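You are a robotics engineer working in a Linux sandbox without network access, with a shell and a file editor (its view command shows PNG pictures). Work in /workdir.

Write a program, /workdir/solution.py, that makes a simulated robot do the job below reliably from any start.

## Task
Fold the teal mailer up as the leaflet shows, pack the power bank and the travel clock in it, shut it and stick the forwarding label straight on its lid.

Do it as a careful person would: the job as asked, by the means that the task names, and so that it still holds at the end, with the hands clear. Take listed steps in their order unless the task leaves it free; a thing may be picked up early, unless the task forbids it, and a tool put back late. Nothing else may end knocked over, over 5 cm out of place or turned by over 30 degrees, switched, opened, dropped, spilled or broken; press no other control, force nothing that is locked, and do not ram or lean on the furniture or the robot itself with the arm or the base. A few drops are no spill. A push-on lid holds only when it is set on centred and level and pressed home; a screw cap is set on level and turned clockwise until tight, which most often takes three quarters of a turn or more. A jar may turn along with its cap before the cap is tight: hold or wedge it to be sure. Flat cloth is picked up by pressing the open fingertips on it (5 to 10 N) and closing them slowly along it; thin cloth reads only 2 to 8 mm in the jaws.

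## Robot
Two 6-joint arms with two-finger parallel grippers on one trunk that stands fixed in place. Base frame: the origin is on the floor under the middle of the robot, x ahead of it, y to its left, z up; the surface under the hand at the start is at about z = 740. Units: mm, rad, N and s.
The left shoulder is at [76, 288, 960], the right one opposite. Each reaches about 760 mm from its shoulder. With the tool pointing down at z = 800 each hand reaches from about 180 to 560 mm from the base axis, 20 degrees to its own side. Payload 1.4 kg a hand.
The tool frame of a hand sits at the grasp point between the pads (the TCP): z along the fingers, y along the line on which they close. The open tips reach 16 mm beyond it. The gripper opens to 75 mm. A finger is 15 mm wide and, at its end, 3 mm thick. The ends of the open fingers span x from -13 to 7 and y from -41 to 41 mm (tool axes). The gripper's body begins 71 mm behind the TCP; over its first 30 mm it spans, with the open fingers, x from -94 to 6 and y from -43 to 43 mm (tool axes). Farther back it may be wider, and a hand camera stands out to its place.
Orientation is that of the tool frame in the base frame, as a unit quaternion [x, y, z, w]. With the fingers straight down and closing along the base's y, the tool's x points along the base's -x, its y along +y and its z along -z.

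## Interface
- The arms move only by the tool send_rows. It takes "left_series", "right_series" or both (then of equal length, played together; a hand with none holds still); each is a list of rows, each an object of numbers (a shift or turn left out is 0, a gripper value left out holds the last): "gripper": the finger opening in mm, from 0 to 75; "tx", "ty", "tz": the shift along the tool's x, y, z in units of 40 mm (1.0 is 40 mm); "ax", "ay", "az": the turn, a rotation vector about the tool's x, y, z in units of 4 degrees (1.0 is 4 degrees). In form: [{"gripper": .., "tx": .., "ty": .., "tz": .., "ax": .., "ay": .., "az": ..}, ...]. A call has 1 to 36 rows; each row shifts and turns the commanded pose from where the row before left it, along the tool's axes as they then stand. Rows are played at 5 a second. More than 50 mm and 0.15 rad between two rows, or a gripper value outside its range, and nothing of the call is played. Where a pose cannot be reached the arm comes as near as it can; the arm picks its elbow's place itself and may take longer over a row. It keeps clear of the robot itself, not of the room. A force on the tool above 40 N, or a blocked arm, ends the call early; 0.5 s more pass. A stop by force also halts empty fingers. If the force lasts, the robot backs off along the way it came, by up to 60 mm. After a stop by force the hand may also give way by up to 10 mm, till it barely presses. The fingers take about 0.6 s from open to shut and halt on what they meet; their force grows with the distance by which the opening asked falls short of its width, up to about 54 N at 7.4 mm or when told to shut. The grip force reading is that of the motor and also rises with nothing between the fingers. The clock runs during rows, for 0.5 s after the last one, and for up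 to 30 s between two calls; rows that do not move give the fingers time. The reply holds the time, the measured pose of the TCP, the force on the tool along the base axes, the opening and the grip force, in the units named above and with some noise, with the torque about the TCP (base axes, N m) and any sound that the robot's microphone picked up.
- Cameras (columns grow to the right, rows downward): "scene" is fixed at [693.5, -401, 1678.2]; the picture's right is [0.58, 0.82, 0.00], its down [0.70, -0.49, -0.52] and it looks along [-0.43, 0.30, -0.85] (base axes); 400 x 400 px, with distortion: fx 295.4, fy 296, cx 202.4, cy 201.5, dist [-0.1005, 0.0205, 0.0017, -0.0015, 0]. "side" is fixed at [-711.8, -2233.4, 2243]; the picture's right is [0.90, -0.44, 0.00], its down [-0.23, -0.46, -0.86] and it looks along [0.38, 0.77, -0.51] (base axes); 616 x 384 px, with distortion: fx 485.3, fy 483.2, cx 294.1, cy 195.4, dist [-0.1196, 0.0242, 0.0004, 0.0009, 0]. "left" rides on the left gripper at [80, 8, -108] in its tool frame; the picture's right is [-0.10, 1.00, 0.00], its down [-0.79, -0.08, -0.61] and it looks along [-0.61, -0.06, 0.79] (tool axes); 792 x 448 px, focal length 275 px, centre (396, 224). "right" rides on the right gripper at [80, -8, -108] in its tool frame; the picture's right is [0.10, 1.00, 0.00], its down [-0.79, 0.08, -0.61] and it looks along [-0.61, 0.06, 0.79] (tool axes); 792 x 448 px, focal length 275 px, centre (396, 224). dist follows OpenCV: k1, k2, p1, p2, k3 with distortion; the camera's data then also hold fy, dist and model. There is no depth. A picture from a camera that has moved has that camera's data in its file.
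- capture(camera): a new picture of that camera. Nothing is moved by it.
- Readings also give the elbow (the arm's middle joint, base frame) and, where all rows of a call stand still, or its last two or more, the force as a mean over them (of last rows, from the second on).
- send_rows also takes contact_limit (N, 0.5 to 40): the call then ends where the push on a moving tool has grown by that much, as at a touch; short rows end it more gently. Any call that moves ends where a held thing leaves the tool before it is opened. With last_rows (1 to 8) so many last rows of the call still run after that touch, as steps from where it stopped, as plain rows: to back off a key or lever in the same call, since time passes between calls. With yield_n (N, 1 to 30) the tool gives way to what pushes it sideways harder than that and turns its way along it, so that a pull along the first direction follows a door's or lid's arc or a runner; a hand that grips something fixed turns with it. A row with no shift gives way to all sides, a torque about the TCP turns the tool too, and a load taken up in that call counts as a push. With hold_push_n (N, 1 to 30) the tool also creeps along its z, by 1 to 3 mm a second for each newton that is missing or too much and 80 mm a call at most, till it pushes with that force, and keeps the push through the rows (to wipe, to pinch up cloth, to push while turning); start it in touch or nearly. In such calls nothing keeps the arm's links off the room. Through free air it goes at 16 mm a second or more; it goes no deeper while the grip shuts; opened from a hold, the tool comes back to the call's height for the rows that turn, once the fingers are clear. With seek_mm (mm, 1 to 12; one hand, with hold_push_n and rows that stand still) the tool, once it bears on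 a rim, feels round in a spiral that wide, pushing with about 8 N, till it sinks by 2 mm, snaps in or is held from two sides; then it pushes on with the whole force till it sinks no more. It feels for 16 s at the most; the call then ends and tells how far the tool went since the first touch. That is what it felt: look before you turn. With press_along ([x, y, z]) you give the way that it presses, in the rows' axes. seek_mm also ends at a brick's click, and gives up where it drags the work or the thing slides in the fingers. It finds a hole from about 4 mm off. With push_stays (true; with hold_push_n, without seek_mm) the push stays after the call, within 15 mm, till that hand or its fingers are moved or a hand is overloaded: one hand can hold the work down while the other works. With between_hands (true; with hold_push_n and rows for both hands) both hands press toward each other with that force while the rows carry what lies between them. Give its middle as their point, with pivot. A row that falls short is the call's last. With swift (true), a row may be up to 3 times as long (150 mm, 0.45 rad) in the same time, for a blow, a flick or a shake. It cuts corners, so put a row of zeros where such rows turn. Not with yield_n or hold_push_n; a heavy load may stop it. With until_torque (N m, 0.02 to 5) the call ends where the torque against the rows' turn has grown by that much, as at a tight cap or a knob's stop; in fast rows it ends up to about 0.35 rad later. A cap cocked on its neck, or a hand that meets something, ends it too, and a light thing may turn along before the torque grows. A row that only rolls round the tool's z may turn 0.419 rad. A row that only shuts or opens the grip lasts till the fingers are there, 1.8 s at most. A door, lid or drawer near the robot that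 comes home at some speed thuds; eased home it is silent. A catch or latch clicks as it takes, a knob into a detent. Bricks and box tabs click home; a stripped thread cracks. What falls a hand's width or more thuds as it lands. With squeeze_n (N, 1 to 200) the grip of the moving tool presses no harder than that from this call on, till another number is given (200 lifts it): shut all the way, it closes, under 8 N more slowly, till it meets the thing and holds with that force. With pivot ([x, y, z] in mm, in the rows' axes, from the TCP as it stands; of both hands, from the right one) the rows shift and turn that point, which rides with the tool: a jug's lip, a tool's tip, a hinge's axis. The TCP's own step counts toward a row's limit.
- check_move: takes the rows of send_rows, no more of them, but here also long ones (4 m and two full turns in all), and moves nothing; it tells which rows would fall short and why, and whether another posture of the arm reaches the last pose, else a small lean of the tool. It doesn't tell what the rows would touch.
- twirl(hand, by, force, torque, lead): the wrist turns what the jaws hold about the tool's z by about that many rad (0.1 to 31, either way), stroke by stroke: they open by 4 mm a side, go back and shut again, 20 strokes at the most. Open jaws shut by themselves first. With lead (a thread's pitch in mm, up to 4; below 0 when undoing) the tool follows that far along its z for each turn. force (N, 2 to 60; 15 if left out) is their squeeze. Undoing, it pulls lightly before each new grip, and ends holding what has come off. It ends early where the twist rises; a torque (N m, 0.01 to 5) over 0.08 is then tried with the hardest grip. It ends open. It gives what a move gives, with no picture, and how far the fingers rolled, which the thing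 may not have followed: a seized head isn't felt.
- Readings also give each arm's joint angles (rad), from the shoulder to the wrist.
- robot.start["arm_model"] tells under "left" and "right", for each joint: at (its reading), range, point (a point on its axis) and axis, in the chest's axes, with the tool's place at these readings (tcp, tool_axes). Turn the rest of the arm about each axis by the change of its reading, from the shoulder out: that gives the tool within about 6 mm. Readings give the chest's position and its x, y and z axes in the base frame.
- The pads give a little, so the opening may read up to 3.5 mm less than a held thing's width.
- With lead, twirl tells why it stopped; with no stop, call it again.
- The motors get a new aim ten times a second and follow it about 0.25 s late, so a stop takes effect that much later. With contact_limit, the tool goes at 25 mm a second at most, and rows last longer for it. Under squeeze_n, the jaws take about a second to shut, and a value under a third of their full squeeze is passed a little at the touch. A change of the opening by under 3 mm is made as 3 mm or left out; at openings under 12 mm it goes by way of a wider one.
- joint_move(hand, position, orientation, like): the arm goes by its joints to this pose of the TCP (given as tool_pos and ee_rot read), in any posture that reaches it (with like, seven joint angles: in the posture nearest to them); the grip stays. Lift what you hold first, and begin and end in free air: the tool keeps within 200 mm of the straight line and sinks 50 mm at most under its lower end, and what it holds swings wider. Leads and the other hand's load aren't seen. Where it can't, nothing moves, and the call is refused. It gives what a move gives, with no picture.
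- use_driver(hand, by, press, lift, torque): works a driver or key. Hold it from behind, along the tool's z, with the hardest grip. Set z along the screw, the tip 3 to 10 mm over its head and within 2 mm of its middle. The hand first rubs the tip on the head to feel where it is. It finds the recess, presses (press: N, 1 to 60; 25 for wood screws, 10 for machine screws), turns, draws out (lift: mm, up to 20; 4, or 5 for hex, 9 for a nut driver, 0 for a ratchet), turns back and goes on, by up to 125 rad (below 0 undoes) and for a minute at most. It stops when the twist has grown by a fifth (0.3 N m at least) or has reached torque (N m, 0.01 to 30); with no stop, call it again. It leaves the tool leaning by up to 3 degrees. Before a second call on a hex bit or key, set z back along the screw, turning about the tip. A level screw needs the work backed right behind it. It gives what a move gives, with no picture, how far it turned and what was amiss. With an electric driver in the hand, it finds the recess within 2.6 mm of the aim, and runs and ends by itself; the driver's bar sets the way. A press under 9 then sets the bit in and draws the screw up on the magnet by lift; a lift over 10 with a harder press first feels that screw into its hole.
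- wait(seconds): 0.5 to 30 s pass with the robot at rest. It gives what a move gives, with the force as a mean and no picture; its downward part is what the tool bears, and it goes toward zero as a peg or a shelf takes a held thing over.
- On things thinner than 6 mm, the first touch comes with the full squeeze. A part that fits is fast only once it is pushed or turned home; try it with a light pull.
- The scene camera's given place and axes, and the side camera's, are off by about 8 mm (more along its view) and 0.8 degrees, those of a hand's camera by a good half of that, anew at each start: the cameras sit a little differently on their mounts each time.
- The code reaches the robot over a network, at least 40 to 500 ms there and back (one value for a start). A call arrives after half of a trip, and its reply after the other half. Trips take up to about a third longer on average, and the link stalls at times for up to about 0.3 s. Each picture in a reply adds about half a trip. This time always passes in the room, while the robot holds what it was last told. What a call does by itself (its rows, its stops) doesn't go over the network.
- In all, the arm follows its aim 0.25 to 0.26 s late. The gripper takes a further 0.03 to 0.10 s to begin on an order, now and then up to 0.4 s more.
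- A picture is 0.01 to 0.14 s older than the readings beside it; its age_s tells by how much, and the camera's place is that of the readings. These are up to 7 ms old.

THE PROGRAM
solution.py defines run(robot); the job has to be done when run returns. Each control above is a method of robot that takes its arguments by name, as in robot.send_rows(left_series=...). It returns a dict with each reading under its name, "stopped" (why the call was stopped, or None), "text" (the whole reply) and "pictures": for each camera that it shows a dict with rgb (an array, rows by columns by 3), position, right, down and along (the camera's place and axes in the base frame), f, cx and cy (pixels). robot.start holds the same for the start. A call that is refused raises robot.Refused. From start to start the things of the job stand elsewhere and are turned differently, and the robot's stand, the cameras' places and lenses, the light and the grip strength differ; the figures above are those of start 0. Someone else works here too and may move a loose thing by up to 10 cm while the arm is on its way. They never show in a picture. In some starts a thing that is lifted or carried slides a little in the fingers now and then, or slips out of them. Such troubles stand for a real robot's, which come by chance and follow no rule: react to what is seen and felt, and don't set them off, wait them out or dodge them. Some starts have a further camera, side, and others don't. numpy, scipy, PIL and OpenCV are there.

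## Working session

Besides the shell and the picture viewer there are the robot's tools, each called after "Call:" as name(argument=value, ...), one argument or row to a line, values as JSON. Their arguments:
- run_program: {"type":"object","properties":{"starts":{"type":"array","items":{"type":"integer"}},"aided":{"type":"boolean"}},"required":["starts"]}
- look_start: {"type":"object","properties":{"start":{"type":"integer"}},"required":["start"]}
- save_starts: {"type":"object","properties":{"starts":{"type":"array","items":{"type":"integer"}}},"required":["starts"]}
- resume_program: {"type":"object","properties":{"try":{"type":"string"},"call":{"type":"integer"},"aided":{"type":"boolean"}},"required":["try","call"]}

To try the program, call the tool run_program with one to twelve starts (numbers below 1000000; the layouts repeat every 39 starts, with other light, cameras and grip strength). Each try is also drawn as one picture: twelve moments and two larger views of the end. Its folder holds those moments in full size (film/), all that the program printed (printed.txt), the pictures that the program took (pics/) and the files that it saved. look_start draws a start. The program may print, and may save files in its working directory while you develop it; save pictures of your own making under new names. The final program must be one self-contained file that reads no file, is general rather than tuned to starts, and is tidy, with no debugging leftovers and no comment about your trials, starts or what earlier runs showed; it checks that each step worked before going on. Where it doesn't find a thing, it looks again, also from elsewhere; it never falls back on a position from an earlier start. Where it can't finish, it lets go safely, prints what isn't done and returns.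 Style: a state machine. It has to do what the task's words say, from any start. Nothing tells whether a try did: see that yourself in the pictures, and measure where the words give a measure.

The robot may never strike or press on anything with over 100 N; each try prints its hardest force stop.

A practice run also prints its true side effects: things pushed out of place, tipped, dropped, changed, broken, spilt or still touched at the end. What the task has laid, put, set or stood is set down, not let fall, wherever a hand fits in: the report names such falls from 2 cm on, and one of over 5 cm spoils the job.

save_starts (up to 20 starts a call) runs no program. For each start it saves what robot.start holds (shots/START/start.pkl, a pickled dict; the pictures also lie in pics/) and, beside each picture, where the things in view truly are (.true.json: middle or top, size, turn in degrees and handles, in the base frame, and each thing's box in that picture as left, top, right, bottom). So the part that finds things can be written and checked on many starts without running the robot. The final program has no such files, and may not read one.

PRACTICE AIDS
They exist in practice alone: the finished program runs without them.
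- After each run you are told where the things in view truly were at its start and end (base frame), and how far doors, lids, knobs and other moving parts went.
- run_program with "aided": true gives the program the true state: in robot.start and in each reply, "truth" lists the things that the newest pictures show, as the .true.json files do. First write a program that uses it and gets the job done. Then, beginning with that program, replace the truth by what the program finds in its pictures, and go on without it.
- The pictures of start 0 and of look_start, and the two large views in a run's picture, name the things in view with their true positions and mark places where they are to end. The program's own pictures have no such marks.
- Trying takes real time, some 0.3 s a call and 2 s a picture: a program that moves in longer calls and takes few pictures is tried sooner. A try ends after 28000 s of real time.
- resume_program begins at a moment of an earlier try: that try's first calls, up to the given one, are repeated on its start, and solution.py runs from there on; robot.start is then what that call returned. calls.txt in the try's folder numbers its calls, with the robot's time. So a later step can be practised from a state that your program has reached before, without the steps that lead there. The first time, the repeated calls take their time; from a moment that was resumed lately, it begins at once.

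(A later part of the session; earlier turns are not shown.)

```bash
cd /workdir && wc -l src/*.py && cat exp.py && cat src/job.py
```

```text
   282 src/bench.py
    55 src/body.py
   138 src/dev.py
   103 src/edges.py
   240 src/estimate.py
   155 src/geom.py
   598 src/job.py
   146 src/kin.py
   150 src/model.py
   170 src/motion.py
   353 src/plan.py
    62 src/repertoire.py
   153 src/sight.py
   360 src/strokes.py
  2965 total
STOP=[]; Dev.SPY=False; PATIENCE=6


# ---------------------------------------------------------------- the job

class State(enum.Enum):
    SURVEY = 'finding the things'
    RAISE_EAR = 'raising a front ear'
    RAISE_FRONT = 'raising the front wall'
    FOLD_FRONT = 'folding the front wall'
    FOLD_BACK = 'folding the back wall'
    FOLD_EARS = 'folding the ears'
    ROLL_SIDES = 'rolling in the sides'
    PACK = 'packing the power bank and the travel clock'
    BEND_TUCK = 'folding the tuck flap'
    CURL_WINGS = 'folding the wings'
    SHUT = 'shutting the lid'
    PEEL_LABEL = 'peeling off the label'
    LAY_LABEL = 'laying the label on the lid'
    PRESS_LABEL = 'pressing the label down'
    FINISH = 'checking the parcel'
    RECOVER = 'letting go and looking again'
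    GIVE_UP = 'giving up'
    DONE = 'done'


class Job(Bench):
    """The state machine. Each state checks its own goal: it moves on if that is met, else works and comes up again."""
    MOST_VISITS = 14

    def __init__(self, robot):
        super().__init__(robot)
        self.troubles = Setback, robot.Refused
        self.state = self.pending = State.SURVEY
        self.visits, self.tries, self.staged = Counter(), Counter(), None
        self.items = [Thing('power bank', (46, 88, 17), 'white', 8), Thing('travel clock', (54, 72, 18), 'red', 7)]
        self.label = Thing('forwarding label', (*2 * LABEL, 0), 'white', 0)
        self.rolled, self.parked, self.packed, self.former = set(), set(), {}, {}

    def run(self):
        while self.state is not State.DONE:
            self.state = self.step(self.state)

    def step(self, state):
        self.visits[state] += 1
        if state not in (State.RECOVER, State.GIVE_UP):
            self.pending = state
        if self.visits[state] > self.MOST_VISITS * (1 + (state is State.RECOVER)):
            return State.GIVE_UP
        try:
            return getattr(self, state.name.lower())()
        except self.troubles as trouble:
            print(f'While {state.value}: {trouble}.')
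            return State.DONE if state is State.GIVE_UP else State.RECOVER

    def short(self, name, least):
        """Whether a crease needs more work; each finished try lowers the bar a little."""
        least -= 3 * self.tries[name]
        if not self.inspect(name, np.clip(abs(self.belief.angle(name) - least) / 2.5, 3.5, 6)):
            self.belief.expect(name, self.former.pop(name, self.belief.angle(name)), 25)
            if not self.inspect(name, 5):
                raise Setback(f'cannot make out how the {name} stands')
        return self.belief.angle(name) < least

    def expect(self, **angles):
        """A stroke is about to bring creases to some angles, or may fail to."""
        for name, angle in angles.items():
            self.former[name] = self.belief.angle(name)
            self.belief.expect(name, angle, max(12, abs(angle - self.former[name]) / 4))

    def site(self, fold):
        """A place with room for a fold, a stroke and a hold for it; items that are in the way are set aside."""
        loose = [item for item in self.unpacked if item.name not in self.parked]
        with self.planner.ignoring(item.name for item in loose):
            place, work, hold = self.planner.station(fold, self.hold)
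            swept = [rim_at(place, work.shapes)]
            if loose and not self.lies_at(place):
                swept.append(rim_at(self.planner.passage(place), self.belief.shape))
        for item in loose:
            gaps = [item.block.gaps(points).min() for points in swept]
            gaps += [(item.block.gaps(stroke.balls[0]) - Bulk.RADII).min() for stroke in (work, hold) if stroke]
            if min(gaps) < 18:
                self.pick(item, ANY_GRIP)
                self.set_aside()
        return place, work, hold

    def stage(self, fold):
        """Bring the mailer to where a fold has room and hold it there. Gives the stroke for it, another if it comes up again."""
        if fold is self.staged and self.latest:
            self.planner.failures[self.latest.key] += 1
        self.staged, self.latest = fold, None
        place, work, hold = self.site(fold)
        for _ in range(12):
            if self.lies_at(place):
                break
            if self.belief.angle('front') > 70:
                self.carry(place, TRAY_CLAMP if len(self.rolled) == 2 else FRONT_CLAMP, hold)
            else:
                self.drag(place)
                place, work, hold = self.site(fold)
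        else:
            raise Setback('the mailer will not go to its place')
        if hold:
            self.take(hold)
            self.bear()
        else:
            self.release()
            self.stand_back([OTHER[work.hand]])
        return self.choose(fold.works, work.hand, work)

    # ---- finding things

    @property
    def unpacked(self):
        return [item for item in self.items if item.name not in self.packed]

    def survey(self):
        shots = self.overview()
        self.belief.put((400, 25, -90), 150, 100)
        if not (self.locate(shots[2], 150, range(0, 360, 30)) and self.locate(shots[3], 50, [0])):
            raise Setback('the mailer was not found')
        for shot in shots[:2] + shots[4:]:
            self.learn([shot], reaches=(24, 16, 10, 6))
        self.chart(shots)
        for hand in HANDS:
            self.stand_back([OTHER[hand]])
            weights, closer = np.zeros(Belief.SIZE), []
            weights[Belief.ARM[hand]] = 1 / ArmModel.SPREAD
            for _ in range(5):
                target = apply(self.belief.box(), self.planner.random.uniform((-90, -70, 0), (90, 90, 0)))
                outlooks = self.outlooks([hand], target, lambda shot: self.belief.gain(shot, weights), distance=(150, 230), count=12)
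                closer.append(self.view(outlooks))
                self.notice(closer[-1], 0.3, 0.1)
            self.belief.see_fingertips(closer + [shot for shot in shots if shot.hand == hand])
        self.chart(shots)
        for thing in self.items + [self.label]:
            if thing.pose is None:
                self.seek(thing)
                self.chart(shots)
        return State.RAISE_EAR

    def chart(self, shots):
        """Note where the things are, and where the table is bare."""
        for shot in shots:
            self.belief.aim(shot, self.belief.mean)
        for thing in self.items + [self.label]:
            self.spot(thing, shots)
        self.planner.ground = Ground(shots, self.belief.box() @ BLANK.frames(self.belief.shape), self.planner.blocks.values())

    def spot(self, thing, shots):
        """Look in some pictures for an item on the table, or for the label on its feeder, with its x axis pointing off it."""
        grounds = [(FEEDER_TOP, 'dark')] if thing is self.label else [(TABLE_Z, 'table')]
        matches = [(*match, shot) for shot in shots for ground in grounds for match in thing.find(shot, *ground)]
        if not matches:
            return False
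        _, pose, shot = min(matches, key=lambda match: match[0])
        if thing is self.label:
            sides = np.array([[(way * x, y, 0) for x in (50, 70, 90) for y in (-30, 0, 30)] for way in BOTH])
            dark = Colours(sample(shot.image, shot.pixels(apply(pose, sides)))).dark.mean(1)
            thing.pose = pose @ frame(rot_z(180 * dark.argmin()))
            self.planner.blocks['feeder'] = Block(thing.pose @ frame(None, (-49, 0, -38)), (60, 60, 38))
        else:
            thing.put(pose)
            self.planner.blocks[thing.name] = thing.block
        return True

    def seek(self, thing):
        """Look for a thing where it was last seen, then all over the table."""
        last = (430, 350 if thing is self.label else -300, TABLE_Z) if thing.pose is None else thing.pose[:3, 3]
        places = sorted(itertools.product((320, 560), range(-440, 441, 220), [TABLE_Z]), key=lambda place: np.linalg.norm(np.subtract(place, last)))
        for target in np.array([last] + places):
            hand = max(self.free_hands, key=lambda hand: SIDE[hand] * target[1])
            self.stand_back([OTHER[hand]])
            if self.spot(thing, [self.gaze(hand, target)]):
                return
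        raise Setback(f'the {thing.name} was not found')

    # ---- folding the tray

    def raise_ear(self):
        if not self.short(FIRST_EAR, 19):
            return State.RAISE_FRONT
        stroke = self.stage(RAISE_EAR)
        self.approach(stroke)
        self.expect(**{FIRST_EAR: 20})
        self.leg(stroke, 'press', rest=2)
        self.leg(stroke, 'shut', rest=3, squeeze_n=13)
        self.leg(stroke, 'roll', angle=7, rest=2)
        self.leg(stroke, 'open', rest=1)
        self.leg(stroke, 'leave', squeeze_n=200)
        self.look(stroke.hand, 4, 1.5)
        return State.RAISE_EAR

    def bite(self, stroke, **angles):
        """Take a flap by its faces."""
        self.approach(stroke)
        self.expect(**angles)
        self.leg(stroke, 'in', step=6, rest=1)
        self.leg(stroke, 'shut', rest=3)
        self.shut_on(stroke.hand, 1, 5)

    def swing(self, stroke, iron, **angles):
        """Fold a bitten flap over, iron its crease for some seconds, and ease it back to where it will stay."""
        self.expect(**angles)
        self.leg(stroke, 'over', step=9, rest=1)
        if iron:
            self.press(stroke, 'iron', rest=1)
            self.rig.pause(iron)
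        self.leg(stroke, 'back', step=8, rest=2)
        self.rig.grip(stroke.hand, 36)
        self.leg(stroke, 'leave')
        self.look(stroke.hand, 10, 3)

    def raise_front(self):
        if not self.short('front', 36):
            return State.FOLD_FRONT
        if self.short(FIRST_EAR, 17):
            return State.RAISE_EAR
        stroke = self.stage(RAISE_FRONT)
        self.bite(stroke, **{FIRST_EAR: 25})
        self.release()
        self.stand_back([OTHER[stroke.hand]])
        self.swing(stroke, 0, front=45)
        return State.RAISE_FRONT

    def fold_front(self):
        if not self.short('front', 82):
            return State.FOLD_BACK
        stroke = self.stage(FOLD_FRONT)
        self.bite(stroke)
        self.swing(stroke, 8, front=90, front_earL=-20, front_earR=-20)
        self.tries['front'] += 1
        return State.FOLD_FRONT

    def fold_back(self):
        if not self.short('back', 80):
            return State.FOLD_EARS
        stroke = self.stage(FOLD_BACK)
        if stroke.legs['in'].raised:
            self.steer(frame(None, 30 * UP))
            self.belief.lift(24, 4)
        self.bite(stroke, **{BACK_EAR: 10})
        self.belief.lift(0, 0)
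        stroke.reshape(BLANK.changed(self.belief.shape, back=stroke.shapes[0, BLANK.index['back']]))
        goals = {self.hold.hand: self.anchor, stroke.hand: self.belief.box() @ stroke.legs['shut'].poses}
        self.rig.play({hand: self.rig.along(hand, goal, step=8) for hand, goal in goals.items()}, rest=2)
        self.release()
        self.stand_back([OTHER[stroke.hand]])
        self.swing(stroke, 8, back=86, back_earL=0, back_earR=0)
        self.tries['back'] += 1
        return State.FOLD_BACK

    def fold_ears(self):
        for ear, fold in FOLD_EAR.items():
            if ear[-1] not in self.rolled and self.short(ear, 80):
                stroke = self.stage(fold)
                self.approach(stroke)
                self.expect(**{ear: 88})
                self.follow(stroke, 'over')
                self.leg(stroke, 'back', step=8)
                self.leg(stroke, 'leave')
                self.belief.loosen(0, 0, 4)
                self.look(stroke.hand)
                self.tries[ear] += 1
                return State.FOLD_EARS
        return State.ROLL_SIDES

    def roll_sides(self):
        for end in 'LR':
            if end not in self.rolled:
                if not self.rolled and self.short('back', 85):
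                    self.nudge(self.stage(NUDGE))
                else:
                    self.roll(end, self.stage(ROLL[end]))
                return State.ROLL_SIDES
        return State.PACK

    def nudge(self, stroke):
        self.approach(stroke)
        self.expect(back=87)
        self.leg(stroke, 'push', step=8, rest=2)
        self.leg(stroke, 'leave', step=6)
        self.look(stroke.hand)
        self.tries['back'] += 1

    def roll(self, end, stroke):
        """Tilt the mailer to get a finger under a side, roll that side in, and push its tabs home."""
        hand, near, panels = stroke.hand, stroke.legs['near'], [name + end for name in ('outer', 'top', 'inner')]
        self.travel(hand, self.belief.box() @ near.poses[0], near.openings[0])
        self.look(hand)
        box, edge = self.belief.box(), -SIGN[end] * FLOOR_X * X
        self.steer(box @ placed(rot_y(-8 * SIGN[end]), edge, edge) @ inverse(box))
        self.rig.move(hand, box @ backed(near.poses[1], [0, -30]), step=8, rest=2)
        self.bear()
        self.expect(**dict.fromkeys(panels, 45))
        self.rig.heard = ''
        self.leg(stroke, 'up', step=8)
        self.follow(stroke, 'over')
        for i in range(3):
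            self.leg(stroke, 'down', slice(i, i + 1), step=5, rest=1)
        self.leg(stroke, 'shut', step=4, rest=2, squeeze_n=20)
        self.rig.grip(hand, 0, rest=5, squeeze_n=30)
        self.shut_on(hand, 6, 14)
        low = self.arms[hand].tool
        self.rig.grip(hand, 20, rest=1)
        self.rig.move(hand, lifted(low, 16), rest=1)
        self.rig.grip(hand, 0, rest=6, squeeze_n=7)
        self.rig.move(hand, [low] * 2, forces=-10 * UP, step=3, rest=2)
        self.rig.move(hand, [low] * 2, rest=1)
        self.rig.grip(hand, 30, squeeze_n=200)
        self.leg(stroke, 'leave')
        if self.rig.heard.count('click') < 2:
            raise Setback('the tabs did not click home')
        self.belief.lock(front=89.5, back=89.5, **dict(zip(side_panels(end), (89.5, 82, 97.5, 89.5, 89.5))))
        self.rolled.add(end)
        self.look(hand)

    # ---- packing

    def grasp(self, item, kinds):
        """The first of some kinds of grip for which there is room, and a stroke that takes an item with it."""
        take = thing_stroke(inverse(self.belief.box()) @ item.pose, item.half)
        with self.planner.ignoring([item.name]):
            for kind in kinds:
                stroke = self.planner.best([Family(take, **kind)], 'right')
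                if stroke:
                    return kind, stroke
        raise Setback(f'the {item.name} is out of reach')

    def moved(self, item, stroke):
        """Look whether an item is still where a stroke has it; the stroke follows a small shift."""
        before, box, shot = item.pose, self.belief.box(), self.rig.shot(stroke.hand)
        if not (self.spot(item, [shot]) or item.stays(shot, 6)):
            self.seek(item)
            return True
        stroke.shift(inverse(box) @ item.pose @ inverse(before) @ box)
        return (np.array(apart(before, item.pose)) > (14, 10)).any()

    def pick(self, item, *kinds):
        """Take an item up from the table. Gives the kind of grip."""
        self.release()
        self.stand_back(['left'])
        for _ in range(5):
            kind, stroke = self.grasp(item, kinds)
            near = stroke.legs['near']
            self.travel('right', self.belief.box() @ near.poses[0], near.openings[0])
            if not self.moved(item, stroke):
                self.arrive(stroke, 'near', slice(1, None), tolerance=2)
                if not self.moved(item, stroke):
                    break
        else:
            raise Setback(f'the {item.name} does not stay put')
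        self.leg(stroke, 'near', slice(1, None))
        self.leg(stroke, 'in', step=6, rest=2)
        self.rig.grip('right', 0, rest=6, squeeze_n=25)
        self.loads['right'] = Load(item, stroke, item.points_in(self.arms['right'].tool))
        del self.planner.blocks[item.name]
        self.check_load()
        self.leg(stroke, 'near', slice(1, None), rest=1)
        self.check_load()
        return kind

    def check_load(self):
        item = self.loads['right'].thing
        if abs(self.arms['right'].width - 2 * item.half[0]) > 8:
            del self.loads['right']
            item.pose = frame(item.pose[:3, :3], (*self.arms['right'].tool[:2, 3], TABLE_Z))
            raise Setback(f'the {item.name} is not in the fingers')

    def set_down(self, stroke):
        self.check_load()
        self.leg(stroke, 'in', step=5, rest=2)
        self.rig.grip('right', stroke.legs['in'].openings[0], squeeze_n=200)
        del self.loads['right']
        self.leg(stroke, 'near', slice(None, None, -1), rest=1)

    def set_aside(self):
        """Put the item that is held on the table, well out of the mailer's way."""
        item, grip, _ = self.loads['right']
        box, planner = self.belief.box(), self.planner
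        card = BLANK.gaps(box @ BLANK.frames(self.belief.shape), PARKING).min(0)
        room = np.min([planner.thing_gaps(PARKING), planner.ground.support(PARKING), card, np.full(len(card), 85)], 0)
        worth = 3 * room + np.minimum(np.linalg.norm(PARKING[:, :2] - FLAT_PLACE[:2], axis=1), 400)
        poses = [frame(rot_z(yaw), place) for place in PARKING[np.argsort(-worth)[:8]] for yaw in (65, 90, 115, 245, 270, 295)]
        families = [Family(thing_stroke(inverse(box) @ pose, item.half), skew=[0], **grip.kept('facing', 'lean', 'tilt', 'along')) for pose in poses]
        stroke = self.choose(families, 'right')
        self.travel('right', box @ stroke.legs['near'].poses[1], 0)
        self.set_down(stroke)
        item.pose = poses[families.index(stroke.family)]
        planner.blocks[item.name] = item.block
        self.parked.add(item.name)

    def inside(self, item, shot):
        """Whether a picture shows an item in the mailer; notes the floor that it covers."""
        cells = item.cells_inside(shot, self.belief.box(), self.belief.shape)
        if len(cells) > 25:
            self.packed[item.name] = cells
            self.planner.blocks.pop(item.name, None)
        return item.name in self.packed

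    def slot_for(self, item):
        """Where in the mailer an item goes: beside the other if there is room, else on it."""
        filled = np.concatenate([np.zeros((0, 3)), *self.packed.values()])
        overlap, x = min(((np.abs(filled[:, 0] - x) < item.half[0] - 3).sum(), x) for x in (-SLOT, SLOT))
        pose = frame(None, (x, 4, CARD / 2 + (filled[:, 2].max() if overlap > 20 else 0)))
        return Family(thing_stroke(pose, item.half, 8), facing=BOTH, lean=(30, 35), tilt=[-10 * np.sign(x)], skew=[0], along=[0])

    def pack(self):
        if not self.unpacked:
            return State.BEND_TUCK
        item = self.unpacked[0]
        if item.name not in self.planner.blocks:
            shot = self.gaze('right', self.belief.box()[:3, 3])
            self.notice(shot)
            if not self.inside(item, shot):
                self.seek(item)
            return State.PACK
        stroke = self.stage(Fold([self.slot_for(item)], [], PACKING_PLACE))
        if self.pick(item, dict(LEVEL_GRIP, **stroke.kept('lean')), ANY_GRIP) is ANY_GRIP:
            self.set_aside()
            return State.PACK
        self.approach(stroke)
        self.set_down(stroke)
        self.inside(item, self.rig.shot('right'))
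        return State.PACK

    # ---- shutting

    def bend_tuck(self):
        if not self.short('tuck', 50):
            return State.CURL_WINGS
        stroke = self.stage(BEND_TUCK)
        self.bite(stroke)
        self.swing(stroke, 0, tuck=58, lid=0)
        self.tries['tuck'] += 1
        return State.BEND_TUCK

    def curl_wings(self):
        for end in 'LR':
            wing = 'wing' + end
            if self.short(wing, 84):
                stroke = self.stage(CURL[end])
                self.approach(stroke)
                self.expect(**{wing: 88})
                self.follow(stroke, 'over', slice(1, None), tolerance=6, most=12)
                self.leg(stroke, 'shut', step=5, rest=3, squeeze_n=15)
                self.leg(stroke, 'back', step=6, squeeze_n=200)
                self.leg(stroke, 'leave')
                self.belief.loosen(0, 0, 4)
                self.look(stroke.hand)
                self.tries[wing] += 1
                return State.CURL_WINGS
        return State.SHUT

    def shut(self):
        if not self.short('lid', 86):
            return State.PEEL_LABEL
        if self.belief.angle('lid') > 76:
            self.take(self.stage(PRESS_LID))
            self.release()
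            self.expect(lid=89)
            self.tries['lid'] += 1
            return State.SHUT
        stroke = self.stage(SHUT)
        self.approach(stroke)
        self.expect(lid=90, tuck=90)
        offset = self.follow(stroke, 'over', slice(1, None), 3, rest=1)
        for name in ('shut', 'swing', 'lower', 'press'):
            offset = self.follow(stroke, name, tolerance=3, offset=offset, rest=1)
        self.leg(stroke, 'leave', step=6)
        self.look(stroke.hand, 6, 2)
        return State.SHUT

    # ---- the label

    def laying(self, grip):
        """The strokes that can lay the label after another has taken it."""
        return [Family(lay_stroke, slope=(25, 30, 35), **grip.kept('side', 'lean', 'along'))]

    def peeling(self):
        edge = inverse(self.belief.box()) @ self.label.pose @ frame(None, (LABEL[0] - OVERHANG) * X)
        return [Family(peel_stroke(edge), **LABEL_GRIP)]

    def peel_label(self):
        self.stand_back()
        self.seek(self.label)
        strokes = self.planner.strokes(self.peeling(), self.belief.box(), self.belief.shape, ['left'], count=30, limit=300)
        stroke = next((stroke for stroke in strokes if self.planner.best(self.laying(stroke), 'left')), None)
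        if stroke is None:
            raise Setback('the left hand has no room to take the label and lay it')
        near = stroke.legs['near']
        self.travel('left', self.belief.box() @ near.poses[0], near.openings[0])
        self.arrive(stroke, 'near', slice(1, None))
        if self.visits[State.PEEL_LABEL] < 3 and not self.label.stays(self.rig.shot('left')):
            raise Setback('the label has moved')
        self.arrive(stroke, 'in', step=6)
        for i in range(4):
            self.leg(stroke, 'shut', slice(i, i + 1), step=3, rest=1)
        self.rig.grip('left', 0)
        self.loads['left'] = Load(self.label, stroke, self.label.points_in(self.belief.box() @ stroke.legs['in'].poses[0]))
        self.leg(stroke, 'peel', step=5, rest=4)
        self.leg(stroke, 'lift', step=5, rest=1)
        return State.LAY_LABEL

    def see_label(self, pose, hinge=None):
        """The pose of the label in a frame that it should have, over the lid, if it can be seen there."""
        for _ in range(3):
            shot = self.gaze('right', pose[:3, 3], 215)
            self.notice(shot)
            for _, seen in self.label.find(shot.within(pose), 0, 'card', hinge):
                if np.linalg.norm(seen[:3, 3]) < 50:
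                    return frame(rot_z(wrap(2 * heading(seen[:3, 0])) / 2), seen[:3, 3])
        return None

    def lay_label(self):
        if 'left' not in self.loads:
            return State.PEEL_LABEL
        stroke, arm = self.choose(self.laying(self.loads['left'].stroke), 'left'), self.arms['left']
        side, lean, along = (stroke.values[name][0] for name in ('side', 'lean', 'along'))
        tip = vectors(LABEL[0] - LABEL_BITE, along, 0)
        self.travel('left', self.belief.box() @ stroke.legs['near'].poses[0], 0)
        self.arrive(stroke, 'near', slice(1, None), step=6)
        seen = self.see_label(arm.tool @ inverse(label_grip(side, lean, 0, tip)), 0.75 * tip)
        if seen is None:
            if self.spot(self.label, [self.gaze('left', self.label.pose[:3, 3])]):
                del self.loads['left']
            raise Setback('the label is not to be seen in the fingers')
        stroke.shift(LABEL_PLACE @ inverse(seen) @ inverse(LABEL_PLACE))
        self.arrive(stroke, 'down', slice(0, 1), step=4)
        self.leg(stroke, 'down', slice(1, None), step=4, rest=1)
        self.take(self.choose(PIN, 'right'))
        self.rig.grip('left', 10)
        del self.loads['left']
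        self.leg(stroke, 'out', step=4, rest=1)
        return State.PRESS_LABEL

    def press_label(self):
        for dabs in DABS:
            self.release()
            self.stand_back(['left'])
            self.take(self.choose(dabs, 'right'))
        self.release()
        return State.FINISH

    # ---- ending

    def finish(self):
        seen = self.see_label(self.belief.box() @ LABEL_PLACE)
        if seen is None or (np.array(apart(seen, np.eye(4))) > (15, 5)).any():
            print('Not done: the label is not seen to lie straight in its place.')
        self.stand_back()
        return State.DONE

    def back_off(self, hand):
        """Bring a hand up from the work, by the first way that is open to it; an empty one opens."""
        arm = self.arms[hand]
        ways = [lifted(arm.tool, 50), frame(None, (30, 0, 50)) @ arm.tool]
        if hand not in self.loads:
            self.rig.grip(hand, min(arm.width + 30, WIDE), squeeze_n=200)
            ways.insert(0, backed(arm.tool, 60)[0])
        for goal in ways:
            q, spare = arm.model.solve(goal)
            if spare > 0 and self.planner.body_gap(Bulk.centres(arm.chain.forward(q), arm.width)) > 5:
                self.rig.move(hand, goal, step=8)
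                break

    def let_go(self):
        """Bring both hands clear."""
        self.hold = None
        self.belief.lift(0, 0)
        for hand, arm in self.arms.items():
            if arm.tool[2, 3] < TABLE_Z + 200:
                self.back_off(hand)
        self.stand_back()
        if 'right' in self.loads:
            self.set_aside()
        for hand in HANDS:
            self.go_home(hand)

    def recover(self):
        self.let_go()
        if self.pending is not State.SURVEY:
            self.belief.loosen(10, 4, 7)
            shots = self.overview()
            if not any([self.notice(shot) for shot in shots[len(shots) // 3:]]):
                raise Setback('the mailer does not look as it should')
            for item in self.unpacked:
                self.spot(item, shots)
        return self.pending

    def give_up(self):
        states = list(State)
        print('Not done:', ', '.join(state.value for state in states[states.index(self.pending):states.index(State.FINISH)]))
        self.let_go()
        return State.DONE


def run(robot):
    Job(robot).run()
```

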